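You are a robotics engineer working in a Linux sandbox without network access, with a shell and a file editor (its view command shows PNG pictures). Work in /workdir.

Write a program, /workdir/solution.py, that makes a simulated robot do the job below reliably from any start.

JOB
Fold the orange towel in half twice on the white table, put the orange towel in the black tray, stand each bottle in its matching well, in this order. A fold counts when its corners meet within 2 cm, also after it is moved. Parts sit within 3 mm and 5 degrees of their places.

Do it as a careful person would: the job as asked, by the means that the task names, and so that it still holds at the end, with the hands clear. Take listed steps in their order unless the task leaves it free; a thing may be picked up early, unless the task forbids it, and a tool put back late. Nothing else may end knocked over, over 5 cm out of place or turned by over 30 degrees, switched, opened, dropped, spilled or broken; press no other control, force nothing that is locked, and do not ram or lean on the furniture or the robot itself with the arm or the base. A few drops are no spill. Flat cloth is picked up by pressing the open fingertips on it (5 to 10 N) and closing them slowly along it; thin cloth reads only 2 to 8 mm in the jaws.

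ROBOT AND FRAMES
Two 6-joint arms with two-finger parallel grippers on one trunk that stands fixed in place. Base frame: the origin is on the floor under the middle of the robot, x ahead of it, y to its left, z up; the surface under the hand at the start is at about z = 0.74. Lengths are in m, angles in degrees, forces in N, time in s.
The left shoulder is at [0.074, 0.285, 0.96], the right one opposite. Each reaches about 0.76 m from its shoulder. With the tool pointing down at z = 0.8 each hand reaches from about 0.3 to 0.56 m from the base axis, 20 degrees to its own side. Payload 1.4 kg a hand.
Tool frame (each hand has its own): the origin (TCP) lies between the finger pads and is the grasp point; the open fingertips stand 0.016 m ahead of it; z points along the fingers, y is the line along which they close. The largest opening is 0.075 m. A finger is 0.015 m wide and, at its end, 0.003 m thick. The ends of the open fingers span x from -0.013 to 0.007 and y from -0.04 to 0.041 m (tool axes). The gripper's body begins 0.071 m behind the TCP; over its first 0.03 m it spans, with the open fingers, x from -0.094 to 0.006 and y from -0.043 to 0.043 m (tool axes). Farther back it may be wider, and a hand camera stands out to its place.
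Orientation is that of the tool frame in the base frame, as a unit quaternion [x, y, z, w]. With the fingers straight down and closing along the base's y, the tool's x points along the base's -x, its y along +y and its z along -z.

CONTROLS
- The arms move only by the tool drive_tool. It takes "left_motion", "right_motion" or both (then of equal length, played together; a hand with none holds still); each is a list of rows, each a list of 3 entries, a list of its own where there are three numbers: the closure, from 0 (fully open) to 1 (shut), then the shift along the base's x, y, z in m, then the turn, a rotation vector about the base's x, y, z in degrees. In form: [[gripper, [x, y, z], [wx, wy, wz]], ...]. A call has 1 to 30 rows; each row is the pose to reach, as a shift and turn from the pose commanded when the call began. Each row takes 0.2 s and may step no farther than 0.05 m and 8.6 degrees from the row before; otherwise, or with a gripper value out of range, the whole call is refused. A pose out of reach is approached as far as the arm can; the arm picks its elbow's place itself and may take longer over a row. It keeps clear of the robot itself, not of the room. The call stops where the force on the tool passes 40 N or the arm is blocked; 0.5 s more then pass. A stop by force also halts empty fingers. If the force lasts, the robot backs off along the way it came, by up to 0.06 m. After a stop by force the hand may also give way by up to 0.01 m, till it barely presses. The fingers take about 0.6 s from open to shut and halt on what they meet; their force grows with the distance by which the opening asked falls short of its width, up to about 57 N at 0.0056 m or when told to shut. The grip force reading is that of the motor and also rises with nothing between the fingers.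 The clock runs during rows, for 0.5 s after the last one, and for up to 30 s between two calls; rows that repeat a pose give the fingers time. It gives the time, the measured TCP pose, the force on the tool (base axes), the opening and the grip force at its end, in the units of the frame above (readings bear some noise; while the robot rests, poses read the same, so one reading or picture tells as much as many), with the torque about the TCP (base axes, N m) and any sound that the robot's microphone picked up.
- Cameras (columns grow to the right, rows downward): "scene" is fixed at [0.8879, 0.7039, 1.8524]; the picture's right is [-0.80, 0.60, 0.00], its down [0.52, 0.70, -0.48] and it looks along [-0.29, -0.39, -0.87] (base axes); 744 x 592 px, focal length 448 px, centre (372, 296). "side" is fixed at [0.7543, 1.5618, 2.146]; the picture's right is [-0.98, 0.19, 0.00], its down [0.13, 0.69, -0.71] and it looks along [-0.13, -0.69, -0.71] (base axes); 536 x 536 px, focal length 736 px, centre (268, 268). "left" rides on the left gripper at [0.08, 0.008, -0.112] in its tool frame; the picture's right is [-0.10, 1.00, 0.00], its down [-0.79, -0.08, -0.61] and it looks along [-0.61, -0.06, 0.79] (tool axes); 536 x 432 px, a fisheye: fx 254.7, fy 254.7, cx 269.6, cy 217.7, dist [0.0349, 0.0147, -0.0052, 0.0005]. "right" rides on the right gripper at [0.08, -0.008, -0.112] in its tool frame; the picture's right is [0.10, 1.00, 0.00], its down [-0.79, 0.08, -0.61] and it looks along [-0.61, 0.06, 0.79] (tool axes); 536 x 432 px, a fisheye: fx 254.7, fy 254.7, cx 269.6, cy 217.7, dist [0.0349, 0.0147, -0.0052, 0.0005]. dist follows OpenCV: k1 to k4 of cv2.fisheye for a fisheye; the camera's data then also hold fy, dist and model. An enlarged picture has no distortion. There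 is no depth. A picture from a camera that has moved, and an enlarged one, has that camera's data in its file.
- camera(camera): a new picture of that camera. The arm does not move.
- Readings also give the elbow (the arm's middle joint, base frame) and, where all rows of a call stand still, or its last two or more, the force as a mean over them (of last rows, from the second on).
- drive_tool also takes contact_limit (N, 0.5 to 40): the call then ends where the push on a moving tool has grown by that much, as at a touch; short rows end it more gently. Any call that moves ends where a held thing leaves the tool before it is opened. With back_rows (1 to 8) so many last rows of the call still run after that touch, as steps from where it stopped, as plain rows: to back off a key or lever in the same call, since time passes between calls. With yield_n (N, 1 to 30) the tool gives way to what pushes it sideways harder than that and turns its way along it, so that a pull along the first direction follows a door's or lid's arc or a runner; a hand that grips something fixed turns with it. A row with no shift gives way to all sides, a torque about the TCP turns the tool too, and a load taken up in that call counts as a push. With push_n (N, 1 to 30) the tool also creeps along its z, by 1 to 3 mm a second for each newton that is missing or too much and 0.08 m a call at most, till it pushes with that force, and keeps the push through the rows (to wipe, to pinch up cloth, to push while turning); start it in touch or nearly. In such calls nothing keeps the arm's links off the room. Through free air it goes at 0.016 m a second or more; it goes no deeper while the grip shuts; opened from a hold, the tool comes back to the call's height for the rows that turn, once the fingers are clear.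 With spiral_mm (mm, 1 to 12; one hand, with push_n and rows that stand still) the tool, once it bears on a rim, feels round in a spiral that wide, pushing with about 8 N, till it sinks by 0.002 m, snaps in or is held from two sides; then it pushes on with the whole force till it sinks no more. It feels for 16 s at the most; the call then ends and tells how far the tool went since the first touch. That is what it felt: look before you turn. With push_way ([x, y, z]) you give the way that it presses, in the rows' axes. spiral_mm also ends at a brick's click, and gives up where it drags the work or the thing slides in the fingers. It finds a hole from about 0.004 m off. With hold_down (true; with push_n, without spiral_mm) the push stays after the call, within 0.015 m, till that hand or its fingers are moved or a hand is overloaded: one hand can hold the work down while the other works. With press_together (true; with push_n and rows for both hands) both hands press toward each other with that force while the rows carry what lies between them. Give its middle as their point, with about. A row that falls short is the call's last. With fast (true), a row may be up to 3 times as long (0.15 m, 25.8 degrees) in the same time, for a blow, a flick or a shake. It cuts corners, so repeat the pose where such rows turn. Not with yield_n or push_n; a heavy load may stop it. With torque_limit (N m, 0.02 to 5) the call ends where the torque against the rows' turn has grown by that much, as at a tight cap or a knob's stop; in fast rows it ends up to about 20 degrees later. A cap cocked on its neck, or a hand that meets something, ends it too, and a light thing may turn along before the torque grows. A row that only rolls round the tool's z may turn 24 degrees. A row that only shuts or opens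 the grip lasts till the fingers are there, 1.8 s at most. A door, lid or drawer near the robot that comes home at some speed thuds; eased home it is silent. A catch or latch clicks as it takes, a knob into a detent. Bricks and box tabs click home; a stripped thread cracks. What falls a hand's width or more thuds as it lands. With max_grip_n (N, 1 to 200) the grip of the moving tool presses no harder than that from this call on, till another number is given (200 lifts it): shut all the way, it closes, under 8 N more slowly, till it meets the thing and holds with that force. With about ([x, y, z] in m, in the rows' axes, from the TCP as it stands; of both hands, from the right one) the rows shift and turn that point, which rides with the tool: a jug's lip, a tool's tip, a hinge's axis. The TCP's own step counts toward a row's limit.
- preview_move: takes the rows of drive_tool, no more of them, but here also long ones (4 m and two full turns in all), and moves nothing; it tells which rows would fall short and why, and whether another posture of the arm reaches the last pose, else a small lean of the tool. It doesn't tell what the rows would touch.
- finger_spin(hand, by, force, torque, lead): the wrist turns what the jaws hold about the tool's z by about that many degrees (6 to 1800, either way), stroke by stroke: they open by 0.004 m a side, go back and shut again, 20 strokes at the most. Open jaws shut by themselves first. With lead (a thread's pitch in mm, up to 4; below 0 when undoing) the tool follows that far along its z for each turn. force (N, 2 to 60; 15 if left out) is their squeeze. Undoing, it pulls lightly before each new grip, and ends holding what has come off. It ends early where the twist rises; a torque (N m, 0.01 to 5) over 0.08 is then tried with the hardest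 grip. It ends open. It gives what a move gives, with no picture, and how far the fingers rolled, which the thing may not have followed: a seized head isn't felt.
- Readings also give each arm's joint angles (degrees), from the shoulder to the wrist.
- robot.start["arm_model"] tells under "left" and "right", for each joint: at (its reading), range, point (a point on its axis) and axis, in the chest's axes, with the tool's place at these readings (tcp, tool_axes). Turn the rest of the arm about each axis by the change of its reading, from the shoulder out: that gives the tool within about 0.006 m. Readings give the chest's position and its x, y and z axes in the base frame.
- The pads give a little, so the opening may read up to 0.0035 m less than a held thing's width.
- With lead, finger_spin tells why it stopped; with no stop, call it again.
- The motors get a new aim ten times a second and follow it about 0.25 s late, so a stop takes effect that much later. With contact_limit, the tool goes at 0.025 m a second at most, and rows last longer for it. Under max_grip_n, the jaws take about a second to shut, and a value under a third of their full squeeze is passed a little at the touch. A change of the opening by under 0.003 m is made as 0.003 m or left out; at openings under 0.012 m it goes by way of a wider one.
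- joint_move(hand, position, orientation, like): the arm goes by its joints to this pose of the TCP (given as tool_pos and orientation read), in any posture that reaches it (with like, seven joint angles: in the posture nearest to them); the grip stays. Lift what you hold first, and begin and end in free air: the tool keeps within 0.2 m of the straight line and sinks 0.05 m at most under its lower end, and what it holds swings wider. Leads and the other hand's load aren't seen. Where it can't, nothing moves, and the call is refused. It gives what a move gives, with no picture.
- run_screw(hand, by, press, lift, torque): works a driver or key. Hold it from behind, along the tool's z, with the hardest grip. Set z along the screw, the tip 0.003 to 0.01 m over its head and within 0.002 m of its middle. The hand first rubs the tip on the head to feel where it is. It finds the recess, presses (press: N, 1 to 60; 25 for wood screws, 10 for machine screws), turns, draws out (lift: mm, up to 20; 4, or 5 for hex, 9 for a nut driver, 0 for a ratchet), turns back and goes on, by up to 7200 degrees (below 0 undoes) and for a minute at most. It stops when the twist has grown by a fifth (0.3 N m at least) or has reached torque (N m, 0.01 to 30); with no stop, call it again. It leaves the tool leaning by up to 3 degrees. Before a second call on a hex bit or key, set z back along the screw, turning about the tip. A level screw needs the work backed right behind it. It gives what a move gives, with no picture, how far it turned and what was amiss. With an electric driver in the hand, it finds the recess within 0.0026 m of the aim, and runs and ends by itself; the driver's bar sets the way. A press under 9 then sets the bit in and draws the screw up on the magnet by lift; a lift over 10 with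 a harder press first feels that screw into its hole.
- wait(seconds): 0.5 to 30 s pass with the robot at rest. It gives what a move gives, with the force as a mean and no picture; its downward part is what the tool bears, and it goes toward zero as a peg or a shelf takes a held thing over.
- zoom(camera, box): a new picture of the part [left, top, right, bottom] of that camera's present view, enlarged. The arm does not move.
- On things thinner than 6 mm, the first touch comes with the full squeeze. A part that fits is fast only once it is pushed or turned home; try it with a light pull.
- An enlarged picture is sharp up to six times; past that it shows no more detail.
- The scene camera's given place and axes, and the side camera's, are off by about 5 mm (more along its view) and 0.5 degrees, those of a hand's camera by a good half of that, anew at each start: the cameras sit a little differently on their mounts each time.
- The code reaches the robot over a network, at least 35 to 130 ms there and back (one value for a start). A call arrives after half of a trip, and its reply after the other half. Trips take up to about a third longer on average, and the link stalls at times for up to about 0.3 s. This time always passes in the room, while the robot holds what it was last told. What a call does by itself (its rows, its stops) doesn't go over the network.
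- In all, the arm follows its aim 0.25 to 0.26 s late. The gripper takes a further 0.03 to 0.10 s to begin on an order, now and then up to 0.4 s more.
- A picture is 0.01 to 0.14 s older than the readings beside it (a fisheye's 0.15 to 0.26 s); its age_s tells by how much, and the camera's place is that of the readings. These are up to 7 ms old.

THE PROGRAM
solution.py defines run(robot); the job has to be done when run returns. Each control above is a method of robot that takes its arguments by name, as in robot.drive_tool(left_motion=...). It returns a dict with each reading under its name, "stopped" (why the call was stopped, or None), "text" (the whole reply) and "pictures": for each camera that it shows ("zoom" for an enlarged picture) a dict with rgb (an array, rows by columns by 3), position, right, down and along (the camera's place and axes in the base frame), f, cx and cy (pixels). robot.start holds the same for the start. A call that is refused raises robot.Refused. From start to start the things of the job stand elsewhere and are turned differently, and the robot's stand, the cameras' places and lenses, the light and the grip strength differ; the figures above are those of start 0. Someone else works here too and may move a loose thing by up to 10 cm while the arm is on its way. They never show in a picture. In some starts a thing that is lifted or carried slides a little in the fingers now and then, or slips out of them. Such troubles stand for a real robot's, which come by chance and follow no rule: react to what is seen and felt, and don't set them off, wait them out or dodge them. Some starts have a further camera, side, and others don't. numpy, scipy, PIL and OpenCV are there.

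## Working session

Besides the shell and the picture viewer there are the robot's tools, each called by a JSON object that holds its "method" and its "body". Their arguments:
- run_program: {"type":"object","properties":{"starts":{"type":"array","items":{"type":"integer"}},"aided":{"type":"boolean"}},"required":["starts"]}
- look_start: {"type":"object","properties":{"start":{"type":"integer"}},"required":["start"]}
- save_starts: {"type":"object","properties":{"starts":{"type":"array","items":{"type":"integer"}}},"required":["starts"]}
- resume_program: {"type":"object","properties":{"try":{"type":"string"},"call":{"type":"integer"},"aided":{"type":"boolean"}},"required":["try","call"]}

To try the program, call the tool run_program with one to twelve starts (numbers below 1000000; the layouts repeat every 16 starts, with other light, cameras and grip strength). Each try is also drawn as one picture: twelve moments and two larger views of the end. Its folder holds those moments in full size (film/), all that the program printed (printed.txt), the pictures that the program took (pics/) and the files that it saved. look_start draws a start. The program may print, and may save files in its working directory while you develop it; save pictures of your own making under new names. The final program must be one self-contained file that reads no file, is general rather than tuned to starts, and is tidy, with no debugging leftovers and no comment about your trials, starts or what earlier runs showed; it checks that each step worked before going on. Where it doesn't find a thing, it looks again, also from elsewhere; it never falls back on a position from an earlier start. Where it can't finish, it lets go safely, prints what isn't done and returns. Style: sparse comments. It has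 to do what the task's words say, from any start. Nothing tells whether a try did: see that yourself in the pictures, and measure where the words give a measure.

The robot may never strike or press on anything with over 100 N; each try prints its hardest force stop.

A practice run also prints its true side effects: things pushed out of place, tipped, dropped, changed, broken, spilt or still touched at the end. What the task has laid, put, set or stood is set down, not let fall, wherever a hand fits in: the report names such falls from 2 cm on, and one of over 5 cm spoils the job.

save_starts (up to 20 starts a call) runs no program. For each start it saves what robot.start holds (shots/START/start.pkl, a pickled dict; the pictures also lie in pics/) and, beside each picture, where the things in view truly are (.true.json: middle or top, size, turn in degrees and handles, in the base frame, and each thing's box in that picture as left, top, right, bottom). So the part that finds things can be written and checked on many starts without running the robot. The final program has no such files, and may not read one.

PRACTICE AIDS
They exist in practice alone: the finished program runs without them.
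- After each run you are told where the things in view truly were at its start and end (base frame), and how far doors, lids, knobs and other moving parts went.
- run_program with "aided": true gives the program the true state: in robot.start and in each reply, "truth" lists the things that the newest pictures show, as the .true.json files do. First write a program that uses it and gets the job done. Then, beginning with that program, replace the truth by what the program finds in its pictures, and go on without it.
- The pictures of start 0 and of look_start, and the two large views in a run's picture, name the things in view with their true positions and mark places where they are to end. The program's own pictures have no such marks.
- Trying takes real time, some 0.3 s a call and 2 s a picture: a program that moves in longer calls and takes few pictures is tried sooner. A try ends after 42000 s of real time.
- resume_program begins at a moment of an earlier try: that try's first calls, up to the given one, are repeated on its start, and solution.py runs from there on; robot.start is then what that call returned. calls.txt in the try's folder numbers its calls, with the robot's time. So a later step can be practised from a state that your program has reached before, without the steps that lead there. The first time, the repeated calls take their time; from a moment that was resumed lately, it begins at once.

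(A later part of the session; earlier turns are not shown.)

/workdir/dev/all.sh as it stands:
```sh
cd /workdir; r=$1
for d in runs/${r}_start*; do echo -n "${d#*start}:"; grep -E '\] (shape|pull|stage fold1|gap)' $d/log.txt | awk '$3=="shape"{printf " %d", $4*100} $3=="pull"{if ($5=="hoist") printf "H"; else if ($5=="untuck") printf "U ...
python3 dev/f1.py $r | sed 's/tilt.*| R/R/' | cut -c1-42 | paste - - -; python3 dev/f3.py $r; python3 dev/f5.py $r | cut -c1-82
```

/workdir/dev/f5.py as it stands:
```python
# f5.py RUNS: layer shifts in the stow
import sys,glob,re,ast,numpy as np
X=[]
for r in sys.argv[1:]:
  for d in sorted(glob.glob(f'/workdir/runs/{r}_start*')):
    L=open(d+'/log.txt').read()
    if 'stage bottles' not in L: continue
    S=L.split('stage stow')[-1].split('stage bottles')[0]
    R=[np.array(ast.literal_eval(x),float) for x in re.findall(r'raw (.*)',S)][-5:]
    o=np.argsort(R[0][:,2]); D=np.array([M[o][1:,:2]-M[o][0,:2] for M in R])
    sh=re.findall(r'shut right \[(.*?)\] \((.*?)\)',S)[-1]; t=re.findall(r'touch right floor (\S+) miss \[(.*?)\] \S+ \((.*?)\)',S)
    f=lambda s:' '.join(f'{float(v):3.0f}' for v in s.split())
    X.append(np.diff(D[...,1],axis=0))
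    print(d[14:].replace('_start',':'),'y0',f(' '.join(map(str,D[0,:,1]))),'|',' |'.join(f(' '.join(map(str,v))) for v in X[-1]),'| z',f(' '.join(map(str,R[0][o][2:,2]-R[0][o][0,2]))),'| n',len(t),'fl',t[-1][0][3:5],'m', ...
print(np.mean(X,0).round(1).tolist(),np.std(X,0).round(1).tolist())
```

{"method": "run_program", "body": {"starts": [320,321,322,323,324,325,326,327,328,329,330,331], "aided": true}}

```text
start 320: the program ran to its end; ended at 432 s after 280 calls; force stops 0; side effects: none; picture: runs/177_start320/film.png
truly, at the start (base frame, m): orange towel middle [0.423, 0.229, 0.76], its own corners [[0.398, 0.278, 0.743], [0.293, 0.218, 0.743], [0.557, 0.095, 0.746], [0.434, 0.325, 0.747]], 35% lying open; white table top [0.55, 0.065, 0.74], turned -90.0 degrees; black tray top [0.37, -0.158, 0.744], turned -90.0 degrees; glaze bottle middle [0.266, -0.332, 0.795], turned 4.0 degrees; polish bottle middle [0.383, -0.345, 0.795], turned -53.0 degrees; sealant bottle middle [0.661, -0.224, 0.79], turned -32.0 degrees; compound bottle middle [0.274, -0.435, 0.79], turned 103.0 degrees; wax bottle middle [0.682, -0.352, 0.785], turned -171.0 degrees; black tray middle [0.37, -0.125, 0.755], turned -90.0 degrees
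truly, at the end (base frame, m): orange towel middle [0.37, -0.156, 0.757], its own corners [[0.29, -0.075, 0.768], [0.295, -0.059, 0.758], [0.297, -0.063, 0.753], [0.29, -0.063, 0.747]], 26% lying open; white table top [0.55, 0.065, 0.74], turned -90.0 degrees; black tray top [0.37, -0.158, 0.744], turned -90.0 degrees; glaze bottle middle [0.266, -0.332, 0.795], turned 4.0 degrees; polish bottle middle [0.383, -0.345, 0.795], turned -53.0 degrees; sealant bottle middle [0.661, -0.224, 0.79], turned -32.0 degrees; compound bottle middle [0.274, -0.435, 0.79], turned 103.0 degrees; wax bottle middle [0.682, -0.352, 0.785], turned -171.0 degrees; black tray middle [0.37, -0.125, 0.755], turned -90.0 degrees

start 321: the program ran to its end; ended at 931 s after 640 calls; force stops 0; side effects: none; picture: runs/177_start321/film.png
truly, at the start (base frame, m): orange towel middle [0.506, 0.284, 0.761], its own corners [[0.497, 0.341, 0.743], [0.38, 0.297, 0.743], [0.609, 0.182, 0.745], [0.541, 0.387, 0.744]], 31% lying open; white table top [0.6, 0.065, 0.74], turned -90.0 degrees; black tray top [0.42, -0.158, 0.744], turned -90.0 degrees; glaze bottle middle [0.331, -0.355, 0.795], turned 174.0 degrees; polish bottle middle [0.449, -0.423, 0.795], turned 26.0 degrees; sealant bottle middle [0.375, -0.418, 0.79], turned -113.0 degrees; compound bottle middle [0.449, -0.331, 0.79], turned 153.0 degrees; wax bottle middle [0.698, -0.322, 0.785], turned 121.0 degrees; black tray middle [0.42, -0.125, 0.755], turned -90.0 degrees; timing belt middle [0.48, -0.785, 0.751], turned 0.0 degrees
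truly, at the end (base frame, m): orange towel middle [0.489, 0.31, 0.749], its own corners [[0.371, 0.472, 0.743], [0.423, 0.126, 0.745], [0.52, 0.15, 0.743], [0.651, 0.471, 0.744]], 64% lying open; white table top [0.6, 0.065, 0.74], turned -90.0 degrees; black tray top [0.42, -0.158, 0.744], turned -90.0 degrees; glaze bottle middle [0.331, -0.355, 0.795], turned 174.0 degrees; polish bottle middle [0.449, -0.423, 0.795], turned 26.0 degrees; sealant bottle middle [0.375, -0.418, 0.79], turned -113.0 degrees; compound bottle middle [0.449, -0.331, 0.79], turned 153.0 degrees; wax bottle middle [0.698, -0.322, 0.785], turned 121.0 degrees; black tray middle [0.42, -0.125, 0.755], turned -90.0 degrees

start 322: the program ran to its end; ended at 895 s after 640 calls; force stops 0; side effects: none; picture: runs/177_start322/film.png
truly, at the start (base frame, m): orange towel middle [0.401, 0.299, 0.761], its own corners [[0.381, 0.376, 0.743], [0.305, 0.28, 0.743], [0.555, 0.202, 0.746], [0.42, 0.399, 0.753]], 31% lying open; white table top [0.5, 0.165, 0.74], turned -90.0 degrees; black tray top [0.32, -0.058, 0.744], turned -90.0 degrees; glaze bottle middle [0.23, -0.24, 0.795], turned -153.0 degrees; polish bottle middle [0.319, -0.304, 0.795], turned 35.0 degrees; sealant bottle middle [0.592, -0.2, 0.79], turned -62.0 degrees; compound bottle middle [0.459, -0.337, 0.79], turned 74.0 degrees; wax bottle middle [0.611, -0.043, 0.785], turned -3.0 degrees; black tray middle [0.32, -0.025, 0.755], turned -90.0 degrees; timing belt middle [0.38, -0.685, 0.751], turned 0.0 degrees; brown kit box lid flap middle [0.335, -0.791, 0.741], turned to 0.0 degrees (shut 90.0, open 0.0)
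truly, at the end (base frame, m): orange towel middle [0.374, 0.254, 0.753], its own corners [[0.447, 0.35, 0.755], [0.442, 0.348, 0.749], [0.433, 0.343, 0.743], [0.44, 0.357, 0.761]], 27% lying open; white table top [0.5, 0.165, 0.74], turned -90.0 degrees; black tray top [0.32, -0.058, 0.744], turned -90.0 degrees; glaze bottle middle [0.23, -0.24, 0.795], turned -153.0 degrees; polish bottle middle [0.319, -0.304, 0.795], turned 35.0 degrees; sealant bottle middle [0.592, -0.2, 0.79], turned -62.0 degrees; compound bottle middle [0.459, -0.337, 0.79], turned 74.0 degrees; wax bottle middle [0.611, -0.043, 0.785], turned -3.0 degrees; black tray middle [0.32, -0.025, 0.755], turned -90.0 degrees; timing belt middle [0.38, -0.685, 0.751], turned 0.0 degrees
truly, parts that move: brown kit box lid flap turns from 90 (shut) to 0 (open) degrees: 0 at the start, 0 to 0 on the way, 0 at the end

start 323: the program ran to its end; ended at 453 s after 296 calls; force stops 0; side effects: none; picture: runs/177_start323/film.png
truly, at the start (base frame, m): orange towel middle [0.486, 0.254, 0.76], its own corners [[0.396, 0.308, 0.743], [0.38, 0.19, 0.743], [0.67, 0.215, 0.745], [0.472, 0.356, 0.745]], 33% lying open; white table top [0.6, 0.065, 0.74], turned -90.0 degrees; black tray top [0.42, -0.158, 0.744], turned -90.0 degrees; glaze bottle middle [0.506, -0.456, 0.795], turned -60.0 degrees; polish bottle middle [0.4, -0.483, 0.795], turned 138.0 degrees; sealant bottle middle [0.682, -0.286, 0.79], turned 160.0 degrees; compound bottle middle [0.368, -0.352, 0.79], turned 158.0 degrees; wax bottle middle [0.59, -0.333, 0.785], turned 37.0 degrees; black tray middle [0.42, -0.125, 0.755], turned -90.0 degrees
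truly, at the end (base frame, m): orange towel middle [0.424, -0.143, 0.756], its own corners [[0.342, -0.049, 0.76], [0.345, -0.049, 0.755], [0.345, -0.06, 0.748], [0.341, -0.062, 0.768]], 26% lying open; white table top [0.6, 0.065, 0.74], turned -90.0 degrees; black tray top [0.42, -0.158, 0.744], turned -90.0 degrees; glaze bottle middle [0.506, -0.456, 0.795], turned -60.0 degrees; polish bottle middle [0.4, -0.483, 0.795], turned 138.0 degrees; sealant bottle middle [0.682, -0.286, 0.79], turned 160.0 degrees; compound bottle middle [0.368, -0.352, 0.79], turned 158.0 degrees; wax bottle middle [0.59, -0.333, 0.785], turned 37.0 degrees; black tray middle [0.42, -0.125, 0.755], turned -90.0 degrees

start 324: the program ran to its end; ended at 461 s after 312 calls; force stops 0; side effects: none; picture: runs/177_start324/film.png
truly, at the start (base frame, m): orange towel middle [0.543, 0.242, 0.76], its own corners [[0.516, 0.29, 0.743], [0.416, 0.228, 0.743], [0.679, 0.143, 0.745], [0.58, 0.362, 0.744]], 34% lying open; white table top [0.65, 0.015, 0.74], turned -90.0 degrees; black tray top [0.47, -0.208, 0.744], turned -90.0 degrees; glaze bottle middle [0.37, -0.38, 0.795], turned -150.0 degrees; polish bottle middle [0.534, -0.501, 0.795], turned -34.0 degrees; sealant bottle middle [0.709, -0.353, 0.79], turned -66.0 degrees; compound bottle middle [0.383, -0.514, 0.79], turned -171.0 degrees; wax bottle middle [0.491, -0.424, 0.785], turned 53.0 degrees; black tray middle [0.47, -0.175, 0.755], turned -90.0 degrees
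truly, at the end (base frame, m): orange towel middle [0.483, -0.206, 0.757], its own corners [[0.41, -0.1, 0.757], [0.408, -0.118, 0.754], [0.408, -0.119, 0.748], [0.423, -0.11, 0.764]], 26% lying open; white table top [0.65, 0.015, 0.74], turned -90.0 degrees; black tray top [0.47, -0.208, 0.744], turned -90.0 degrees; glaze bottle middle [0.37, -0.38, 0.795], turned -150.0 degrees; polish bottle middle [0.534, -0.501, 0.795], turned -34.0 degrees; sealant bottle middle [0.709, -0.353, 0.79], turned -66.0 degrees; compound bottle middle [0.383, -0.514, 0.79], turned -171.0 degrees; wax bottle middle [0.491, -0.424, 0.785], turned 53.0 degrees; black tray middle [0.47, -0.175, 0.755], turned -90.0 degrees

start 325: the program ran to its end; ended at 471 s after 296 calls; force stops 0; side effects: none; picture: runs/177_start325/film.png
truly, at the start (base frame, m): orange towel middle [0.368, 0.237, 0.761], its own corners [[0.336, 0.307, 0.743], [0.251, 0.215, 0.743], [0.524, 0.147, 0.746], [0.394, 0.35, 0.746]], 30% lying open; white table top [0.5, 0.015, 0.74], turned -90.0 degrees; black tray top [0.32, -0.208, 0.744], turned -90.0 degrees; glaze bottle middle [0.296, -0.411, 0.795], turned -22.0 degrees; polish bottle middle [0.202, -0.495, 0.795], turned -43.0 degrees; sealant bottle middle [0.614, -0.326, 0.79], turned 104.0 degrees; compound bottle middle [0.535, -0.356, 0.79], turned 24.0 degrees; wax bottle middle [0.464, -0.414, 0.785], turned -93.0 degrees; black tray middle [0.32, -0.175, 0.755], turned -90.0 degrees; timing belt middle [0.38, -0.835, 0.751], turned 0.0 degrees; brown kit box lid flap middle [0.335, -0.941, 0.741], turned to 0.0 degrees (shut 90.0, open 0.0)
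truly, at the end (base frame, m): orange towel middle [0.323, -0.207, 0.756], its own corners [[0.247, -0.117, 0.759], [0.239, -0.113, 0.753], [0.24, -0.117, 0.747], [0.253, -0.127, 0.771]], 26% lying open; white table top [0.5, 0.015, 0.74], turned -90.0 degrees; black tray top [0.32, -0.21, 0.744], turned -90.0 degrees; glaze bottle middle [0.296, -0.411, 0.795], turned -22.0 degrees; polish bottle middle [0.202, -0.495, 0.795], turned -43.0 degrees; sealant bottle middle [0.614, -0.326, 0.79], turned 104.0 degrees; compound bottle middle [0.535, -0.356, 0.79], turned 24.0 degrees; wax bottle middle [0.464, -0.414, 0.785], turned -93.0 degrees; black tray middle [0.32, -0.177, 0.755], turned -90.0 degrees
truly, parts that move: brown kit box lid flap turns from 90 (shut) to 0 (open) degrees: 0 at the start, 0 to 0 on the way, 0 at the end

start 326: the program ran to its end; ended at 405 s after 268 calls; force stops 0; side effects: none; picture: runs/177_start326/film.png
truly, at the start (base frame, m): orange towel middle [0.469, 0.289, 0.76], its own corners [[0.447, 0.352, 0.743], [0.341, 0.279, 0.743], [0.599, 0.153, 0.746], [0.488, 0.399, 0.746]], 35% lying open; white table top [0.6, 0.065, 0.74], turned -90.0 degrees; black tray top [0.42, -0.158, 0.744], turned -90.0 degrees; glaze bottle middle [0.252, -0.382, 0.795], turned -143.0 degrees; polish bottle middle [0.349, -0.343, 0.795], turned -166.0 degrees; sealant bottle middle [0.665, -0.273, 0.79], turned 138.0 degrees; compound bottle middle [0.419, -0.407, 0.79], turned -111.0 degrees; wax bottle middle [0.562, -0.37, 0.785], turned 127.0 degrees; black tray middle [0.42, -0.125, 0.755], turned -90.0 degrees; timing belt middle [0.48, -0.785, 0.751], turned 0.0 degrees; brown kit box lid flap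 middle [0.435, -0.891, 0.741], turned to 0.0 degrees (shut 90.0, open 0.0)
truly, at the end (base frame, m): orange towel middle [0.422, -0.145, 0.756], its own corners [[0.353, -0.046, 0.757], [0.349, -0.051, 0.752], [0.346, -0.058, 0.747], [0.35, -0.056, 0.771]], 26% lying open; white table top [0.6, 0.065, 0.74], turned -90.0 degrees; black tray top [0.42, -0.158, 0.744], turned -90.0 degrees; glaze bottle middle [0.252, -0.382, 0.795], turned -143.0 degrees; polish bottle middle [0.349, -0.343, 0.795], turned -166.0 degrees; sealant bottle middle [0.665, -0.273, 0.79], turned 138.0 degrees; compound bottle middle [0.419, -0.407, 0.79], turned -111.0 degrees; wax bottle middle [0.562, -0.37, 0.785], turned 127.0 degrees; black tray middle [0.42, -0.125, 0.755], turned -90.0 degrees
truly, parts that move: brown kit box lid flap turns from 90 (shut) to 0 (open) degrees: 0 at the start, 0 to 0 on the way, 0 at the end

start 327: the program ran to its end; ended at 434 s after 300 calls; force stops 0; side effects: none; picture: runs/177_start327/film.png
truly, at the start (base frame, m): orange towel middle [0.398, 0.407, 0.759], its own corners [[0.324, 0.462, 0.743], [0.294, 0.348, 0.743], [0.573, 0.357, 0.745], [0.408, 0.523, 0.743]], 31% lying open; white table top [0.55, 0.115, 0.74], turned -90.0 degrees; black tray top [0.37, -0.108, 0.744], turned -90.0 degrees; glaze bottle middle [0.327, -0.305, 0.795], turned 20.0 degrees; polish bottle middle [0.395, -0.37, 0.795], turned 10.0 degrees; sealant bottle middle [0.257, -0.414, 0.79], turned 83.0 degrees; compound bottle middle [0.481, -0.403, 0.79], turned 16.0 degrees; wax bottle middle [0.638, -0.307, 0.785], turned 86.0 degrees; black tray middle [0.37, -0.075, 0.755], turned -90.0 degrees; timing belt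 middle [0.43, -0.735, 0.751], turned 0.0 degrees
truly, at the end (base frame, m): orange towel middle [0.37, -0.092, 0.756], its own corners [[0.289, -0.001, 0.758], [0.284, -0.006, 0.755], [0.285, -0.014, 0.749], [0.29, -0.013, 0.772]], 26% lying open; white table top [0.55, 0.115, 0.74], turned -90.0 degrees; black tray top [0.37, -0.108, 0.744], turned -90.0 degrees; glaze bottle middle [0.327, -0.305, 0.795], turned 20.0 degrees; polish bottle middle [0.395, -0.37, 0.795], turned 10.0 degrees; sealant bottle middle [0.257, -0.414, 0.79], turned 83.0 degrees; compound bottle middle [0.481, -0.403, 0.79], turned 16.0 degrees; wax bottle middle [0.638, -0.307, 0.785], turned 86.0 degrees; timing belt middle [0.43, -0.735, 0.751], turned 0.0 degrees; black tray middle [0.37, -0.075, 0.755], turned -90.0 degrees

start 328: the program ran to its end; ended at 751 s after 511 calls; force stops 0; side effects: none; picture: runs/177_start328/film.png
truly, at the start (base frame, m): orange towel middle [0.514, 0.331, 0.757], its own corners [[0.42, 0.381, 0.743], [0.425, 0.267, 0.743], [0.696, 0.282, 0.746], [0.507, 0.446, 0.744]], 37% lying open; white table top [0.6, 0.165, 0.74], turned -90.0 degrees; black tray top [0.42, -0.058, 0.744], turned -90.0 degrees; glaze bottle middle [0.317, -0.303, 0.795], turned -42.0 degrees; polish bottle middle [0.559, -0.305, 0.795], turned 73.0 degrees; sealant bottle middle [0.497, -0.231, 0.79], turned 166.0 degrees; compound bottle middle [0.666, -0.306, 0.79], turned -68.0 degrees; wax bottle middle [0.35, -0.231, 0.785], turned 157.0 degrees; black tray middle [0.42, -0.025, 0.755], turned -90.0 degrees; timing belt middle [0.48, -0.685, 0.751], turned 0.0 degrees; brown kit box lid flap middle [0.435, -0.791, 0.741],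 turned to 0.0 degrees (shut 90.0, open 0.0)
truly, at the end (base frame, m): orange towel middle [0.418, -0.056, 0.757], its own corners [[0.351, 0.045, 0.758], [0.342, 0.036, 0.756], [0.342, 0.034, 0.75], [0.348, 0.032, 0.773]], 26% lying open; white table top [0.6, 0.165, 0.74], turned -90.0 degrees; black tray top [0.42, -0.058, 0.744], turned -90.0 degrees; glaze bottle middle [0.317, -0.303, 0.795], turned -42.0 degrees; polish bottle middle [0.559, -0.305, 0.795], turned 73.0 degrees; sealant bottle middle [0.497, -0.231, 0.79], turned 166.0 degrees; compound bottle middle [0.666, -0.306, 0.79], turned -68.0 degrees; wax bottle middle [0.35, -0.231, 0.785], turned 157.0 degrees; timing belt middle [0.48, -0.685, 0.751], turned 0.0 degrees
truly, parts that move: brown kit box lid flap turns from 90 (shut) to 0 (open) degrees: 0 at the start, 0 to 0 on the way, 0 at the end

start 329: the program ran to its end; ended at 611 s after 390 calls; force stops 0; side effects: none; picture: runs/177_start329/film.png
truly, at the start (base frame, m): orange towel middle [0.547, 0.208, 0.759], its own corners [[0.536, 0.275, 0.744], [0.444, 0.197, 0.743], [0.683, 0.078, 0.745], [0.569, 0.313, 0.745]], 33% lying open; white table top [0.65, 0.015, 0.74], turned -90.0 degrees; black tray top [0.47, -0.208, 0.744], turned -90.0 degrees; glaze bottle middle [0.366, -0.401, 0.795], turned -32.0 degrees; polish bottle middle [0.578, -0.475, 0.795], turned -21.0 degrees; sealant bottle middle [0.5, -0.46, 0.79], turned -180.0 degrees; compound bottle middle [0.461, -0.383, 0.79], turned -35.0 degrees; wax bottle middle [0.689, -0.463, 0.785], turned 178.0 degrees; black tray middle [0.47, -0.175, 0.755], turned -90.0 degrees
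truly, at the end (base frame, m): orange towel middle [0.482, -0.208, 0.756], its own corners [[0.411, -0.109, 0.761], [0.42, -0.103, 0.755], [0.408, -0.116, 0.75], [0.423, -0.11, 0.767]], 25% lying open; white table top [0.65, 0.015, 0.74], turned -90.0 degrees; black tray top [0.47, -0.208, 0.744], turned -90.0 degrees; glaze bottle middle [0.366, -0.401, 0.795], turned -32.0 degrees; polish bottle middle [0.578, -0.475, 0.795], turned -21.0 degrees; sealant bottle middle [0.5, -0.46, 0.79], turned -180.0 degrees; compound bottle middle [0.461, -0.383, 0.79], turned -35.0 degrees; wax bottle middle [0.689, -0.463, 0.785], turned 178.0 degrees; black tray middle [0.47, -0.175, 0.755], turned -90.0 degrees

start 330: the program ran to its end; ended at 517 s after 345 calls; force stops 0; side effects: none; picture: runs/177_start330/film.png
truly, at the start (base frame, m): orange towel middle [0.391, 0.441, 0.758], its own corners [[0.297, 0.494, 0.743], [0.282, 0.376, 0.743], [0.572, 0.387, 0.745], [0.384, 0.566, 0.743]], 36% lying open; white table top [0.5, 0.165, 0.74], turned -90.0 degrees; black tray top [0.32, -0.058, 0.744], turned -90.0 degrees; glaze bottle middle [0.537, -0.105, 0.795], turned 32.0 degrees; polish bottle middle [0.228, -0.286, 0.795], turned -157.0 degrees; sealant bottle middle [0.314, -0.278, 0.79], turned -179.0 degrees; compound bottle middle [0.374, -0.335, 0.79], turned 69.0 degrees; wax bottle middle [0.691, -0.154, 0.785], turned -141.0 degrees; black tray middle [0.32, -0.025, 0.755], turned -90.0 degrees; timing belt middle [0.38, -0.685, 0.751], turned 0.0 degrees; brown kit box lid flap middle [0.335, -0.791, 0.741], turned to 0.0 degrees (shut 90.0, open 0.0)
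truly, at the end (base frame, m): orange towel middle [0.318, -0.06, 0.757], its own corners [[0.253, 0.038, 0.757], [0.246, 0.033, 0.755], [0.238, 0.031, 0.752], [0.25, 0.03, 0.77]], 26% lying open; white table top [0.5, 0.165, 0.74], turned -90.0 degrees; black tray top [0.32, -0.058, 0.744], turned -90.0 degrees; glaze bottle middle [0.537, -0.105, 0.795], turned 32.0 degrees; polish bottle middle [0.228, -0.286, 0.795], turned -157.0 degrees; sealant bottle middle [0.314, -0.278, 0.79], turned -179.0 degrees; compound bottle middle [0.374, -0.335, 0.79], turned 69.0 degrees; wax bottle middle [0.691, -0.154, 0.785], turned -141.0 degrees; timing belt middle [0.38, -0.685, 0.751], turned 0.0 degrees
truly, parts that move: brown kit box lid flap turns from 90 (shut) to 0 (open) degrees: 0 at the start, 0 to 0 on the way, 0 at the end

start 331: the program ran to its end; ended at 440 s after 306 calls; force stops 0; side effects: none; picture: runs/177_start331/film.png
truly, at the start (base frame, m): orange towel middle [0.482, 0.33, 0.759], its own corners [[0.441, 0.406, 0.744], [0.368, 0.296, 0.743], [0.646, 0.242, 0.745], [0.479, 0.433, 0.747]], 32% lying open; white table top [0.65, 0.115, 0.74], turned -90.0 degrees; black tray top [0.47, -0.108, 0.744], turned -90.0 degrees; glaze bottle middle [0.496, -0.403, 0.795], turned -163.0 degrees; polish bottle middle [0.49, -0.294, 0.795], turned -110.0 degrees; sealant bottle middle [0.338, -0.301, 0.79], turned 148.0 degrees; compound bottle middle [0.413, -0.314, 0.79], turned 54.0 degrees; wax bottle middle [0.42, -0.432, 0.785], turned 91.0 degrees; black tray middle [0.47, -0.075, 0.755], turned -90.0 degrees; timing belt middle [0.53, -0.735, 0.751], turned 0.0 degrees; brown kit box lid flap middle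 [0.485, -0.841, 0.741], turned to 0.0 degrees (shut 90.0, open 0.0); brown kit box left lid wing middle [0.374, -0.943, 0.741], turned to 0.0 degrees (shut 90.0, open 0.0)
truly, at the end (base frame, m): orange towel middle [0.468, -0.113, 0.757], its own corners [[0.392, -0.02, 0.757], [0.388, -0.025, 0.753], [0.383, -0.032, 0.75], [0.395, -0.028, 0.771]], 25% lying open; white table top [0.65, 0.115, 0.74], turned -90.0 degrees; black tray top [0.47, -0.108, 0.744], turned -90.0 degrees; glaze bottle middle [0.496, -0.403, 0.795], turned -163.0 degrees; polish bottle middle [0.49, -0.294, 0.795], turned -110.0 degrees; sealant bottle middle [0.338, -0.301, 0.79], turned 148.0 degrees; compound bottle middle [0.413, -0.314, 0.79], turned 54.0 degrees; wax bottle middle [0.42, -0.432, 0.785], turned 91.0 degrees
truly, parts that move: brown kit box lid flap turns from 90 (shut) to 0 (open) degrees: 0 at the start, 0 to 0 on the way, 0 at the end; brown kit box left lid wing turns from 90 (shut) to 0 (open) degrees: 0 at the start, 0 to 0 on the way, 0 at the end
```

```bash
cd /workdir; bash dev/all.sh 177 2>/dev/null; python3 dev/f17.py 177 | head -12
```

```text
320: 32 64 74 90 FOLD [0.5 0. ] [2.  5.5] 49 48 [9.5 3. ] 25 26 [16.  0.]
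321: 31 63 84 87 79 85U 70 84 81 85 84U 75 75 68 64 84 FOLD 77 82 FOLD 77 81 82 77 80 75U 65
     [403 p82] setback the towel did not lie down straight
     [508 p107] setback the towel did not lie down straight
     [563 p116] setback the fingers did not catch the towel
     [640 p128] crash Traceback (most recent call last):
     AssertionError: too many calls
322: 30 57 60 90 91 91 88 88 88 82U 73 69 67 63 92 95 95 92 94 94 96 96 93 FOLD [1. 0.] [ 0.  12.5] 50 50 [7. 0.] 27
     [640 p130] crash Traceback (most recent call last):
     AssertionError: too many calls
323: 32 61 75 84 97 FOLD [3. 0.] [ 0. 12.] 52 48 [4.5 0. ] 26 25 [11.  0.]
324: 33 57 72 79 93 FOLD [0.5 0. ] [0.  8.5] 52 48 [ 0. 20.] [ 6.5 17.5] 26 25 [9. 0.]
325: 30 58 76 95 FOLD [1.5 0. ] [ 0. 11.] 51 48 [8.  3.5] 25 25 25 [14.  12.5]
     [283 p73] traymoved [ 0. -2.  0.]
326: 33 76 88 93 FOLD [2. 0.] [ 0.  13.5] 50 48 [10.   0.5] 26 26 [10.  0.]
327: 31 31 56 65 94 FOLD [1.5 0. ] [ 0. 13.] 50 49 [7.5 5. ] 26 26 26 [11.  0.]
     [46 p14] setback the towel is not where it was
328: 37 61 72 79 79 85U 68 68 64 79 92 84 88 93 92 FOLD [1.5 0. ] [ 0.  12.5] 51 49 [1.5 0. ] 27 26 [12.5  0. ]
329: 32 59 78 90 84U 71 63 69 67 88 87 FOLD [6.5 0. ] [ 0. 18.] 51 49 [ 1.  13.5] 26 26 [ 5.  13.5]
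330: 35 35 35 59 83 91 FOLD [12.5  0. ] [ 0.  13.5] 49 48 [12.  9.] 25 26 26 26 [ 8.5 11.5]
     [46 p14] setback the towel is not where it was
     [59 p17] setback the towel is not where it was
     [230 p55] setback the hand did not get down to the table
331: 31 54 76 93 FOLD [0. 0.] [ 0.5 14. ] 50 48 [12.   7.5] 26 26 [5.5 0. ]
     [218 p54] setback the hand did not get down to the table
177:320 R   -5   -5   7  L   -2   -8  13 z	177:322 R    2   -9  11  L    1  -17  10 z	177:323 R    1   -9   9  L    3  -17  11 z
177:324 R    4   -3  11  L   13  -14   5 z	177:325 R    3   -8  12  L    5  -14  11 z	177:326 R    0   -9  14  L    5  -15  12 z
177:327 R    0   -9   6  L    1  -13  13 z	177:328 R    0   -6  13  L    3  -13  10 z	177:329 R   -7  -14   5  L   14  -20  11 z
177:330 R   -8  -11   5  L    7  -15  11 z	177:331 R   -2  -10   5  L    9  -12  14 z	
177:323  10 |   9,  3   7,  7   3,  6 | 186 191 0.95 ; 187 187 0.94 | end 14
177:325  13 |   9,  3   7,  1  -0, -5 | 184 188 0.95 ; 184 188 0.94 ; 185 188 0.94 | end 20
177:327  15 |  10,  1  13, -6   5,-10 | 191 192 0.91 ; 190 190 0.93 ; 189 191 0.94 | end 14
177:326  15 |  11,  0  15, -4   7, -4 | 188 192 0.93 ; 188 192 0.93 | end 14
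177:322  16 |  10,  3  15,  3  10, 12 | 191 196 0.92 | end 16
177:328  16 |   7,  3  16, -3   4,  1 | 191 196 0.92 ; 189 195 0.92 | end 14
177:320  17 |   6, -6  15, -8   6, -7 | 187 187 0.94 ; 187 188 0.95 | end 17
177:329  18 |  14, -7  12,  1  11,-15 | 187 189 0.94 ; 189 190 0.93 | end 18
177:331  19 |  11, -3  16,-11   7,-13 | 190 192 0.91 ; 191 193 0.92 | end 15
177:330  20 |   9, -6  14,-14   6,-15 | 187 192 0.91 ; 189 190 0.93 ; 187 194 0.93 | end 17
177:324  23 |   3,  4  22,  4  17,-15 | 187 190 0.93 ; 185 192 0.93 | end 19
mean [ 9.1 -0.6 13.9 -2.8  6.9 -5.9] sd [2.8 4.1 4.  6.3 4.4 8.6]
nan nan
177:320 y0   7  15   6 |  -1  -1  -4 | -1  -4  -2 | -5  -6 -12 |  0   0   0 | z   8  20 | n 1 sh   6  11  12 w 9 bank -15  69 xy 280 250
177:323 y0   9   6  -2 |  -1  -1  -2 |  2   4   5 |  1   1  -4 |  0   1   1 | z  12  19 | n 3 sh   6   9  10 w 9 bank -13  69 xy 340 252
177:324 y0   2  22  16 |   0   0  -4 |  1  -3  -3 | -3   0   0 |  1   0   0 | z   7  16 | n 2 sh   4   7   9 w 12 bank -14  70 xy 378 190
177:325 y0   8   6  -4 |   1  -1  -5 | -3  -3   3 | -3  -2  -4 |  1   0   0 | z  11  24 | n 1 sh   6  11   8 w 10 bank -19  61 xy 254 213
177:326 y0  11  15   6 |   0   0  -3 | -2  -2   2 | -2  -2  -3 |  0   1   0 | z  10  24 | n 1 sh  10   7   7 w 10 bank -16  71 xy 326 251
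177:327 y0   9  11   0 |   0   0  -1 |  1   2   4 | -2   0  -1 |  0   0  -1 | z  10  22 | n 1 sh   5   7  10 w 9 bank -13  65 xy 292 313
177:328 y0   6  15   2 |   0   0  -3 |  0  -4   4 | -4   1  -5 |  0  -1   0 | z   8  26 | n 1 sh  11  16  12 w 9 bank  -4  67 xy 331 350
177:329 y0  14  10   9 |   0   0  -4 | -3  -5   0 |  2   2   2 |  0   0  -1 | z  11  17 | n 1 sh   8  10  11 w 10 bank -15  73 xy 365 203
177:330 y0   8  14   3 |   0  -1  -1 | -2  -3   2 | -4  -3  -4 |  0   0  -1 | z   4  20 | n 1 sh   8  15  13 w 9 bank  -9  74 xy 243 363
177:331 y0  10  16   5 |   0  -1  -2 | -2  -1   5 | -1  -1  -3 |  0  -1  -1 | z   7  22 | n 1 sh   8   9  14 w 9 bank  -6  73 xy 375 302
[[0.0, -0.5, -3.0], [-1.5, -3.0, 2.5], [-2.5, -0.5, -3.5], [0.0, 0.0, 0.0]] [[0.5, 0.5, 1.3], [1.7, 2.7, 2.7], [2.1, 2.2, 3.5], [0.4, 0.6, 0.6]]
a        -2.9   2.5 [1.0, 0.91, 0.66]
```

```bash
cd /workdir && sed -n '/def unfurling/,/def grab/p' src/f_towel.py; grep -E '\] (shape|pull|stage|setback)' runs/177_start321/log.txt | cut -c1-150 | head -150; ls runs/177_start321 | head -30
```

```text
    def unfurling(self, shape, pulled):
        """Corners worth dragging while the towel is rumpled, each with its goal, the best first."""
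        corners = dict(shape.quad, L=shape.extreme(way(90)))
        goals = {'NR': [0, 0.035], 'NL': [0.02, 0.51], 'FL': [0.36, 0.5], 'FR': [SIDE + 0.03, 0.02], 'L': [0.28, 0.52]}
        if not pulled and shape.area < 0.5 * SIDE ** 2:
            wishes = [('L', 0.1)]
        elif corners['NR'].clean < 0.3:
            wishes = [('FL', 0.09), ('NR', 0.05)]
        elif corners['NL'].clean < 0.3:
            wishes = [('NR', 0.14), ('FR', 0.09), ('NL', 0.06)]
        else:
            wishes = [('NR', 0.06), ('FR', 0.09), ('NL', 0.12)]
        spent = pulled[-2:] if set(pulled[-2:]) in ({'NR', 'FL'}, {'NL', 'FR'}) else pulled[-1:]
        for name, least in wishes + [(name, 0.04) for name in ('FL', 'FR', 'NR', 'NL', 'L')]:
            corner, goal = corners[name], self.low + goals[name]
            if name not in spent and dist(goal, corner.tip) > least and unit(goal - corner.tip) @ corner.out > -0.2:
                yield name, corner, goal

    def tautening(self, shape, pulled, choosy):
        """As unfurling, for a towel that is nearly flat; it is drawn only about along a diagonal, as any other pull pleats it."""
        corners, pulls = shape.quad, []
        across = dict(zip(corners, np.roll([c.tip for c in corners.values()], 2, 0)))
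        lacks = {name: SIDE * 2 ** 0.5 - 0.015 - dist(c.tip, across[name]) for name, c in corners.items()}
        for name, corner in corners.items():
            if corner.clean > 0.25 and not (choosy and (name in pulled[-1:] or not shape.flat and lacks[name] < max(lacks.values()) - 0.008)):
                out = unit(corner.tip - across[name])
                place = self.low + [0.005, -0.008] + SIDE / 2 * (1 + 2 ** 0.5 * way(DIAGONALS[name]))
                along = max((place - corner.tip) @ out, 0.03 if shape.flat else 0.035 + max(lacks[name], 0.01) * 0.8 + 0.005 * np.clip(len(pulled) - 5, 0, 8))
                aside = np.clip((place - corner.tip) @ way(heading(out) + 90), -0.7 * along, 0.7 * along)
                goal = corner.tip + along * out + aside * way(heading(out) + 90)
                pulls.append((dist(goal, place) + 0.05 * pulled[-4:].count(name), name, corner, goal))
        return [pull[1:] for pull in sorted(pulls, key=lambda pull: pull[0])]

    def within_reach(self, goal):
        base, goal = self.rig.left.kin.base, np.clip(goal, self.least, self.table.high - 0.03)
        return base + unit(goal - base) * min(dist(goal, base), 0.7)

    def next_pull(self, shape, pulled):
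        """The corner to drag next and where to; dragging unfurls whatever trails behind."""
        nearly = shape.area > 0.78 * SIDE ** 2 and sum(c.clean > 0.25 for c in shape.quad.values()) > 1
        pulls = self.tautening(shape, pulled, True) + self.tautening(shape, pulled, False) if nearly else []
        for name, corner, goal in itertools.chain(pulls, self.unfurling(shape, pulled)):
            if (goal > self.least).all() and self.tip_rot(corner) is not None:
                LOG('pull', (0.0, name, corner, self.within_reach(goal)))
                return name, corner, self.within_reach(goal)
        return 'C', Corner(shape.middle, way(0), 0.0, 180.0), self.low + SIDE / 2

    def grab(self, corner, misses):
[36 p11] stage fold_across
[42 p13] shape 0.3192 0.0000 (((497 341) (380 297) (609 182) (541 387)) 0.3100)
[42 p13] pull 0.0000 L [0.4841 0.387 ] 0.0000 [0.59   0.5941]
[57 p15] shape 0.6382 0.0000 (((609 572) (353 372) (585 153) (655 486)) 0.6700)
[57 p15] pull 0.0000 NR [0.3526 0.3711] 1.0000 [0.31   0.1091]
[75 p18] shape 0.8494 0.0000 (((401 444) (308 108) (657 127) (635 484)) 0.8900)
[75 p18] pull 0.0000 FR [0.6545 0.1249] 0.9153 [0.6816 0.0557]
[98 p22] shape 0.8763 0.0000 (((408 435) (327 89) (676 75) (685 424)) 0.9100)
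[98 p22] pull 0.0000 NL [0.3731 0.4389] 0.8449 [0.3161 0.455 ]
[117 p25] shape 0.7984 0.0000 (((356 455) (304 116) (661 119) (608 470)) 0.8700)
[117 p25] pull 0.0000 FL [0.5916 0.4573] 1.0000 [0.672  0.4774]
[135 p28] shape 0.8591 0.0000 (((387 470) (308 126) (666 128) (666 478)) 0.9300)
[135 p28] pull 0.0000 FR [0.6562 0.1252] 0.7769 [0.6735 0.0644]
[135 p28] pull 0.0000 untuck [0.589  0.4634] 0.0000 [0.7038 0.4724]
[152 p31] shape 0.7054 0.0000 (((497 489) (319 186) (670 139) (610 473)) 0.7600)
[152 p31] pull 0.0000 freed [0.6257 0.4451] 0.0000 [0.7038 0.4724]
[188 p38] shape 0.8488 0.0000 (((489 503) (361 184) (712 183) (738 524)) 0.8900)
[188 p38] pull 0.0000 NL [0.4683 0.5285] 0.5539 [0.3606 0.5679]
[204 p40] shape 0.8110 0.0000 (((383 551) (335 220) (691 250) (606 594)) 0.8400)
[204 p40] pull 0.0000 NR [0.3334 0.2196] 1.0000 [0.315  0.0661]
[222 p43] shape 0.8553 0.0000 (((304 413) (317 68) (647 179) (542 517)) 0.8900)
[222 p43] pull 0.0000 FR [0.6443 0.174 ] 1.0000 [0.6844 0.0784]
[248 p48] shape 0.8442 0.0000 (((338 405) (330 54) (673 101) (622 446)) 0.9200)
[248 p48] pull 0.0000 FL [0.6081 0.431 ] 1.0000 [0.6889 0.4568]
[248 p48] pull 0.0000 untuck [0.3726 0.4137] 0.0000 [0.2738 0.3893]
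[265 p51] shape 0.7572 0.0000 (((359 400) (329 53) (673 149) (516 471)) 0.8100)
[265 p51] pull 0.0000 freed [0.3237 0.403 ] 0.8782 [0.2738 0.3893]
[283 p54] shape 0.7582 0.0000 (((311 420) (313 82) (665 146) (516 471)) 0.8000)
[283 p54] pull 0.0000 NL [0.2809 0.417 ] 0.0663 [0.33   0.5841]
[301 p57] shape 0.6823 0.0000 (((392 596) (233 300) (567 173) (553 519)) 0.7100)
[301 p57] pull 0.0000 FR [0.5639 0.1721] 1.0000 [0.697  0.0941]
[319 p60] shape 0.6400 0.0000 (((436 505) (341 180) (684 114) (608 449)) 0.6600)
[319 p60] pull 0.0000 FL [0.6035 0.4405] 1.0000 [0.67   0.5741]
[337 p63] shape 0.8455 0.0000 (((430 519) (368 175) (723 213) (671 562)) 0.8800)
[337 p63] stage fold1 False
[403 p82] setback the towel did not lie down straight
[414 p82] stage fold_across
[420 p84] shape 0.7754 0.0000 (((307 441) (251 95) (459 132) (551 471)) 0.7700)
[420 p84] pull 0.0000 FL [0.5428 0.4612] 0.8132 [0.67   0.5741]
[442 p88] shape 0.8205 0.0000 (((396 534) (336 186) (551 232) (673 560)) 0.8400)
[442 p88] stage fold1 False
[508 p107] setback the towel did not lie down straight
[519 p107] stage fold_across
[525 p109] shape 0.7760 0.0000 (((317 440) (256 93) (478 115) (535 462)) 0.7600)
[525 p109] pull 0.0000 FL [0.5496 0.4531] 1.0000 [0.67   0.5741]
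[547 p113] shape 0.8144 0.0000 (((425 552) (334 210) (573 228) (674 556)) 0.8000)
[547 p113] pull 0.0000 FR [0.6377 0.2064] 1.0000 [0.672  0.0661]
[563 p116] setback the fingers did not catch the towel
[569 p117] shape 0.8218 0.0000 (((425 552) (334 210) (573 228) (674 556)) 0.8000)
[569 p117] pull 0.0000 FR [0.6403 0.2068] 0.9966 [0.672  0.0661]
[585 p119] shape 0.7750 0.0000 (((487 449) (399 113) (615 99) (717 419)) 0.7500)
[585 p119] pull 0.0000 NR [0.3983 0.1134] 1.0000 [0.31   0.1091]
[604 p122] shape 0.8022 0.0000 (((475 433) (309 128) (552 77) (704 394)) 0.7900)
[604 p122] pull 0.0000 NL [0.4459 0.4449] 0.7643 [0.3589 0.5053]
[622 p125] shape 0.7535 0.0000 (((369 485) (290 184) (533 148) (650 472)) 0.7600)
[622 p125] pull 0.0000 FL [0.6415 0.4631] 0.5112 [0.67   0.5741]
[622 p125] pull 0.0000 untuck [0.445  0.1425] 0.0000 [0.5428 0.1267]
[639 p128] shape 0.6513 0.0000 (((371 472) (423 126) (520 150) (651 471)) 0.6400)
[639 p128] pull 0.0000 freed [0.5724 0.1239] 1.0000 [0.5428 0.1267]
calls.txt
film
film.png
log.txt
marks.pkl
pics
printed.txt
solution.py
```

```bash
cd /workdir && cat dev/pulls.py; echo ----; cat dev/pv.py | head -50; echo ----; cat dev/off.py | head -60; echo; sed -n 1,140p dev/dbg2.py
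```

```text
# pulls.py BATCH [starts] : top-down tiles of every survey, with the pull chosen
exec(open('/workdir/dev/off.py').read())
N=int(os.environ.get('N',200)); COLS=int(os.environ.get('COLS',9))
ds=sorted(glob.glob(f'/workdir/runs/{sys.argv[1]}_*'),key=lambda d:int(d.split('start')[-1]))
if len(sys.argv)>2: ds=[d for d in ds if d.split('start')[-1] in sys.argv[2:]]
ims=[]
for d in ds:
    if not os.path.exists(d+'/marks.pkl'): continue
    row=[]; c=np.array([.46,.36]); H=.37
    px=lambda p:(((c+H-np.asarray(p))[...,::-1])/(2*H)*N).round().astype(np.int32)
    for pic,tag,m in pickle.load(open(d+'/marks.pkl','rb')):
        if tag=='shape':
            f=pics(d)[pic]
            v=load(f,'left'); t=np.linspace(H,-H,N)
            u=v.project(np.stack([c[0]+t[:,None]+0*t,c[1]+t[None]+0*t[:,None],np.full((N,N),.745)],-1)).astype(np.float32)
            im=cv2.remap(v.raw,u[...,0],u[...,1],cv2.INTER_LINEAR); row.append(im)
            for tip,out,clean,op in m[2]: cv2.circle(im,px(tip),3,(0,255,0) if clean>.3 else (255,0,255),-1)
            cv2.putText(im,d.split('start')[-1]+':'+str(pic),(2,12),0,.45,(0,0,255),1)
        else: cv2.arrowedLine(row[-1],px(m[1][0]),px(m[2]),(0,0,255),1)
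    ims+=row+[row[0]*0]*(-len(row)%COLS if os.environ.get('ROWS') else 0)
save(ims,COLS)
----
# helpers for the close looks at the corners
exec(open('/workdir/dev/off.py').read())
def peers(runs):
    for r in runs:
        for d in sorted(glob.glob(f'/workdir/runs/{r}_start*')):
            for i,f in enumerate(sorted(glob.glob(d+'/peer_*.pkl'),key=lambda f:int(f.split('_')[-1][:-4]))):
                D=pickle.load(open(f,'rb')); v=View.__new__(View); v.pos,v.rot,v.f,v.c,v.k,rgb,v.clear=D['views'][0]
                v.rgb=rgb.astype(np.float32); v.hsv=cv2.cvtColor(v.rgb,cv2.COLOR_RGB2HSV); v.field=v.clear
                yield d.split('/')[-1].replace('_start',':'),i%2,v,D['corners'],*D['args']
----
import sys,json,glob,os,pickle,time
exec(''.join(open(f).read() for f in sorted(glob.glob('/workdir/src/[a-h]*.py'))))
np.set_printoptions(precision=4,suppress=True,linewidth=200)
def pic_of(f):
    j=json.load(open(f[:-4]+'.json')); j['rgb']=cv2.imread(f)[...,::-1]; return j
def tool_of(pic,hand):
    s=1 if hand=='right' else -1
    r,a=unit([0.10*s,1.0,0]),unit([-0.61,0.06*s,0.79]); a=unit(a-r*(a@r)); M=np.array([r,np.cross(a,r),a]).T
    R=np.array([pic['right'],pic['down'],pic['along']]).T@M.T
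    return np.array(pic['position'])-R@[.08,-.008*s,-.112],R
def load(f,hand='right',width=.075):
    if not os.path.exists(os.path.dirname(f)+f'/000_{hand}.png'):
        import shutil; [shutil.copy(g,os.path.dirname(f)) for g in glob.glob(sorted(glob.glob('/workdir/runs/*_start'+f.split('_start')[-1].split('/')[0]+f'/pics/000_{hand}.png'))[0][:-4]+'.*')]
    p=pic_of(f); v=View(p,balance(pic_of(os.path.dirname(f)+f'/000_{hand}.png')['rgb'])); v.raw=np.ascontiguousarray(p['rgb'])
    v.tcp,v.R=tool_of(p,hand)
    if 'hide_hand' in globals(): hide_hand(v,v.tcp,v.R,width)
    return v
def draw(v,lines,im=None,col=(0,255,255),k=1):
    im=cv2.resize(v.raw,None,fx=k,fy=k,interpolation=cv2.INTER_CUBIC) if im is None else im
    for p,s in lines: cv2.polylines(im,[(((v.project(p)+.5)*k-.5)*8).astype(np.int32)],False,col,1,cv2.LINE_AA,3)
    return im
def save(ims,cols,w=None,out='/tmp/m.png'):
    w=w or ims[0].shape[1]; ims=[cv2.resize(i,(w,int(i.shape[0]*w/i.shape[1])),interpolation=cv2.INTER_AREA) for i in ims]
    h=max(i.shape[0] for i in ims); ims=[np.pad(i,((0,h-i.shape[0]),(0,0),(0,0))) for i in ims]
    ims+=[ims[0]*0]*(-len(ims)%cols)
    cv2.imwrite(out,np.vstack([np.hstack(ims[k:k+cols]) for k in range(0,len(ims),cols)])[...,::-1])
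def pics(d):
    d=d if '/' in d else glob.glob(f'/workdir/runs/{d.replace(":","_start")}')[0]
    P=sorted([f for f in glob.glob(d+'/pics/*.png') if '/000_' not in f],key=lambda f:int(os.path.basename(f).split('_')[0]))
    import re; n=int(re.findall(r'^\[\d+ p(\d+)\]',open(d+'/log.txt').read(),re.M)[-1]) if os.path.exists(d+'/log.txt') else len(P)
    return [None]+P[max(0,len(P)-n):]
LOG=lambda *a: None
def calibrated(f,s,hand='right',width=.075):
    """A saved picture as a View in the calibrated frame."""
    v=load(f,hand,width); arms,tray=pickle.load(open(f'/workdir/dev/starts/{s}_cal.pkl','rb')); st=pickle.load(open(f'/workdir/dev/starts/{s}.pkl','rb'))
    k=Kinematics(st['arm_model'][hand],np.array([0,0,.96])); p,R=k.offset_pose(v.tcp,v.R,arms[hand][0])
    v.pos,v.rot,v.tcp,v.R=p+R@((v.pos-v.tcp)@v.R+arms[hand][1]),R@v.R.T@v.rot,p,R
    v.tray=Tray(tray['middle'],0); vars(v.tray).update(tray)
    return v



import os, pickle, traceback
np.set_printoptions(precision=4, suppress=True, linewidth=200)
_log = open('log.txt', 'a', buffering=1)
_state = {'t': 0, 'calls': 0, 'pic': 0, 'marks': []}


def rig_force(arm):
    return arm.rig.last[arm.hand + '_contact_force']


def stack(C):
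    M = (1000 * C).round().astype(int)
    print('   raw', M.tolist(), file=_log)
    if max(dist(p, q) for p in C for q in C) > 0.3 and np.ptp(C[:, 0]) > np.ptp(C[:, 1]):
        M = M[np.argsort(M[:, 0])]
        return [v.tolist() for pair in (M[:2], M[2:]) for pair in [pair[np.argsort(pair[:, 2])]] for v in (pair[0], pair[1] - pair[0])]
    if max(dist(p, q) for p in C for q in C) < 0.1:
        M = M[_state.get('order', np.argsort(M[:, 2]))]
        return ('ALL', round(1000 * max(dist(p[:2], q[:2]) for p in C for q in C)), M[0].tolist(), (M[1:] - M[0]).tolist())
    M = M[np.argsort(M[:, 1])]
    out = []
    for pair in (M[:2], M[2:]):
        pair = pair[np.argsort(pair[:, 2])]
        out += [pair[0].tolist(), (pair[1] - pair[0]).tolist()]
    return out


NAMES = {'green': 'wax', 'yellow': 'compound', 'blue': 'sealant', 'red': 'polish', 'white': 'glaze'}


def true_of(name):
    return next((t for t in _state.get('all', []) if t['name'] == name and 'centre' in t), None)


def _fmt(a):
    if isinstance(a, Bottle):
        t = true_of(NAMES[a.colour] + ' bottle')
        return f'foot {_fmt(1000 * a.foot)} err {t and _fmt(1000 * (a.point(a.height / 2) - t["centre"]))}'
    if isinstance(a, (float, np.floating)):
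        return f'{a:.4f}'
    if isinstance(a, np.ndarray) and a.size and np.abs(a).max() > 1.5:
        return str(a.round(1))
    if isinstance(a, (list, tuple)):
        return '(' + ' '.join(_fmt(b) for b in a) + ')'
    return str(a)


def LOG(tag, *a):
    if tag == 'call':
        arm, astray = a
        known = ('time', 'left_', 'right_', 'chest', 'left joints', 'right joints', 'stops so far')
        ex = ' | '.join(l for l in arm.rig.last['text'].split('\n') if not l.startswith(known))
        if not (ex or astray):
            return
        a = (arm.hand, 'astray' if astray else '', 1000 * (arm.pos - arm.aim), round(angle(arm.rot, arm.aim_rot), 1), ex[:160])
    if tag in ('shape', 'pull'):
        _state['marks'].append((_state['pic'], tag, (a[0].rim, a[0].hidden, [tuple(c) for c in a[0].corners]) if tag == 'shape' else (a[0][1], tuple(a[0][2]), a[0][3])))
        pickle.dump(_state['marks'], open('marks.pkl', 'wb'))
        a = (a[0].area / SIDE ** 2, a[0].hidden.mean(), _state.get('towel')) if tag == 'shape' else (a[0][0], a[0][1], a[0][2].tip, a[0][2].clean, a[0][3])
    if tag == 'view':
        return keep_view(a[0], [a[1]], args=a[2:])
    if tag == 'gap' and _state.get('corners') is not None:
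        a = (*a, stack(_state['corners']))
    if tag == 'order':
        if _state.get('corners') is not None:
            _state['order'] = np.argsort(_state['corners'][:, 2])
        return
    if tag == 'keep':
        rig, tray = a
        pickle.dump(({x.hand: (x.offsets, x.mount) for x in (rig.left, rig.right)}, vars(tray)), open(f'/workdir/dev/starts/{start_no()}_cal.pkl', 'wb'))
        return
    if tag == 'hang' and not _state.get('hang'):
        return
    if tag in ('snap', 'hang'):
        tag = 'snap'
        if not _state.get('aided'):
            return
        rig, P, half = a
        v = rig.robot.start['pictures']['scene']
        q = np.array([v['right'], v['down'], v['along']]) @ (P - v['position'])
        c, h = np.array([v['cx'], v['cy']]) + v['f'] * q[:2] / q[2], half * v['f'] / q[2]
        H, W = v['rgb'].shape[:2]
        rig.robot.zoom(camera='scene', box=[int(max(0, c[0] - h * W / H)), int(max(0, c[1] - h)), int(min(W, c[0] + h * W / H)), int(min(H, c[1] + h))])
        C = _state.get('corners')
        a = () if C is None else stack(C)
    if tag == 'stub':
        arm, out = a
        seen = tip_near(arm.look(), arm.tips[:2], out, arm.tips[2] + 0.003, 0.04)
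        C = _state['corners']
        a = (arm.hand, None if seen is None else 1000 * (seen - arm.tips[:2]), 1000 * (C[np.linalg.norm(C - arm.tips, axis=1).argmin()] - arm.tips))
    if tag == 'side':
        if not _state.get('close'):
            return
        a[0].robot.zoom(camera='left', box=[90, 10, 450, 300])
        tag, a = 'snap', stack(_state['corners'])
    if tag == 'landed':
        if not _state.get('close'):
            return
        for arm in (a[0].left, a[0].right)[:3 - len(a)]:
            arm.look([150, 110, 390, 303])
        a = [round(arm.lowest - arm.floor, 4) for arm in (a[0].left, a[0].right)]
    if tag == 'sight':
        b, t = true_of(NAMES[a[-1]] + ' bottle'), true_of('black tray')
        if b and t:
            well = np.array(t['centre']) + turn(UP, t['yaw'] + 90) @ [(a[-2] - 2) * WELL_PITCH, WELL_ROW, 0.015]
            a = (*a[:-2], 'true', 1000 * (well - at(b['centre'], b['foot_top_z'][0])), b['tilt'])
    if tag == 'placed':
        b, t = true_of(NAMES[a[1]] + ' bottle'), true_of('black tray')
        a = (a[1], b and (b['centre'], b['tilt']), t and (t['centre'], t['yaw']))
    if tag == 'truth':
        a = (*a, _state.get('towel'))
    print(f"[{_state['calls']} p{_state['pic']}]", tag, *map(_fmt, a), file=_log)


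class Proxy:
    def __init__(self, robot):
        self._r, self.Refused = robot, robot.Refused
        self.start = robot.start
        _state['aided'] = 'truth' in self.start
        if self.start['time'] > 0.1:
            self.start.update(robot.wait(seconds=0.5))
            _state['aided'] = True
            self.start.update(pickle.load(open(f'/workdir/dev/starts/{start_no()}.pkl', 'rb')))
        else:
            os.makedirs('/workdir/dev/starts', exist_ok=True)
            pickle.dump({k: self.start[k] for k in ('arm_model', 'pictures')}, open(f'/workdir/dev/starts/{start_no()}.pkl', 'wb'))

    def __getattr__(self, name):
        def call(**k):
            assert _state['calls'] < _state.get('most', 1100), 'too many calls'
            r = getattr(self._r, name)(**k)
            _state['calls'] += 1
            _state['t'] = r.get('time', _state['t'])
            if name in ('camera', 'zoom'):
                _state['pic'] += 1
                _state['all'] = r.get('truth', [])
                for t in r.get('truth', []):
                    if t['name'] == 'black tray' and 'centre' in t:
```

```bash
cd /workdir && N=230 COLS=8 python3 dev/pulls.py 177 321 322
```

```text
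(no output)
```

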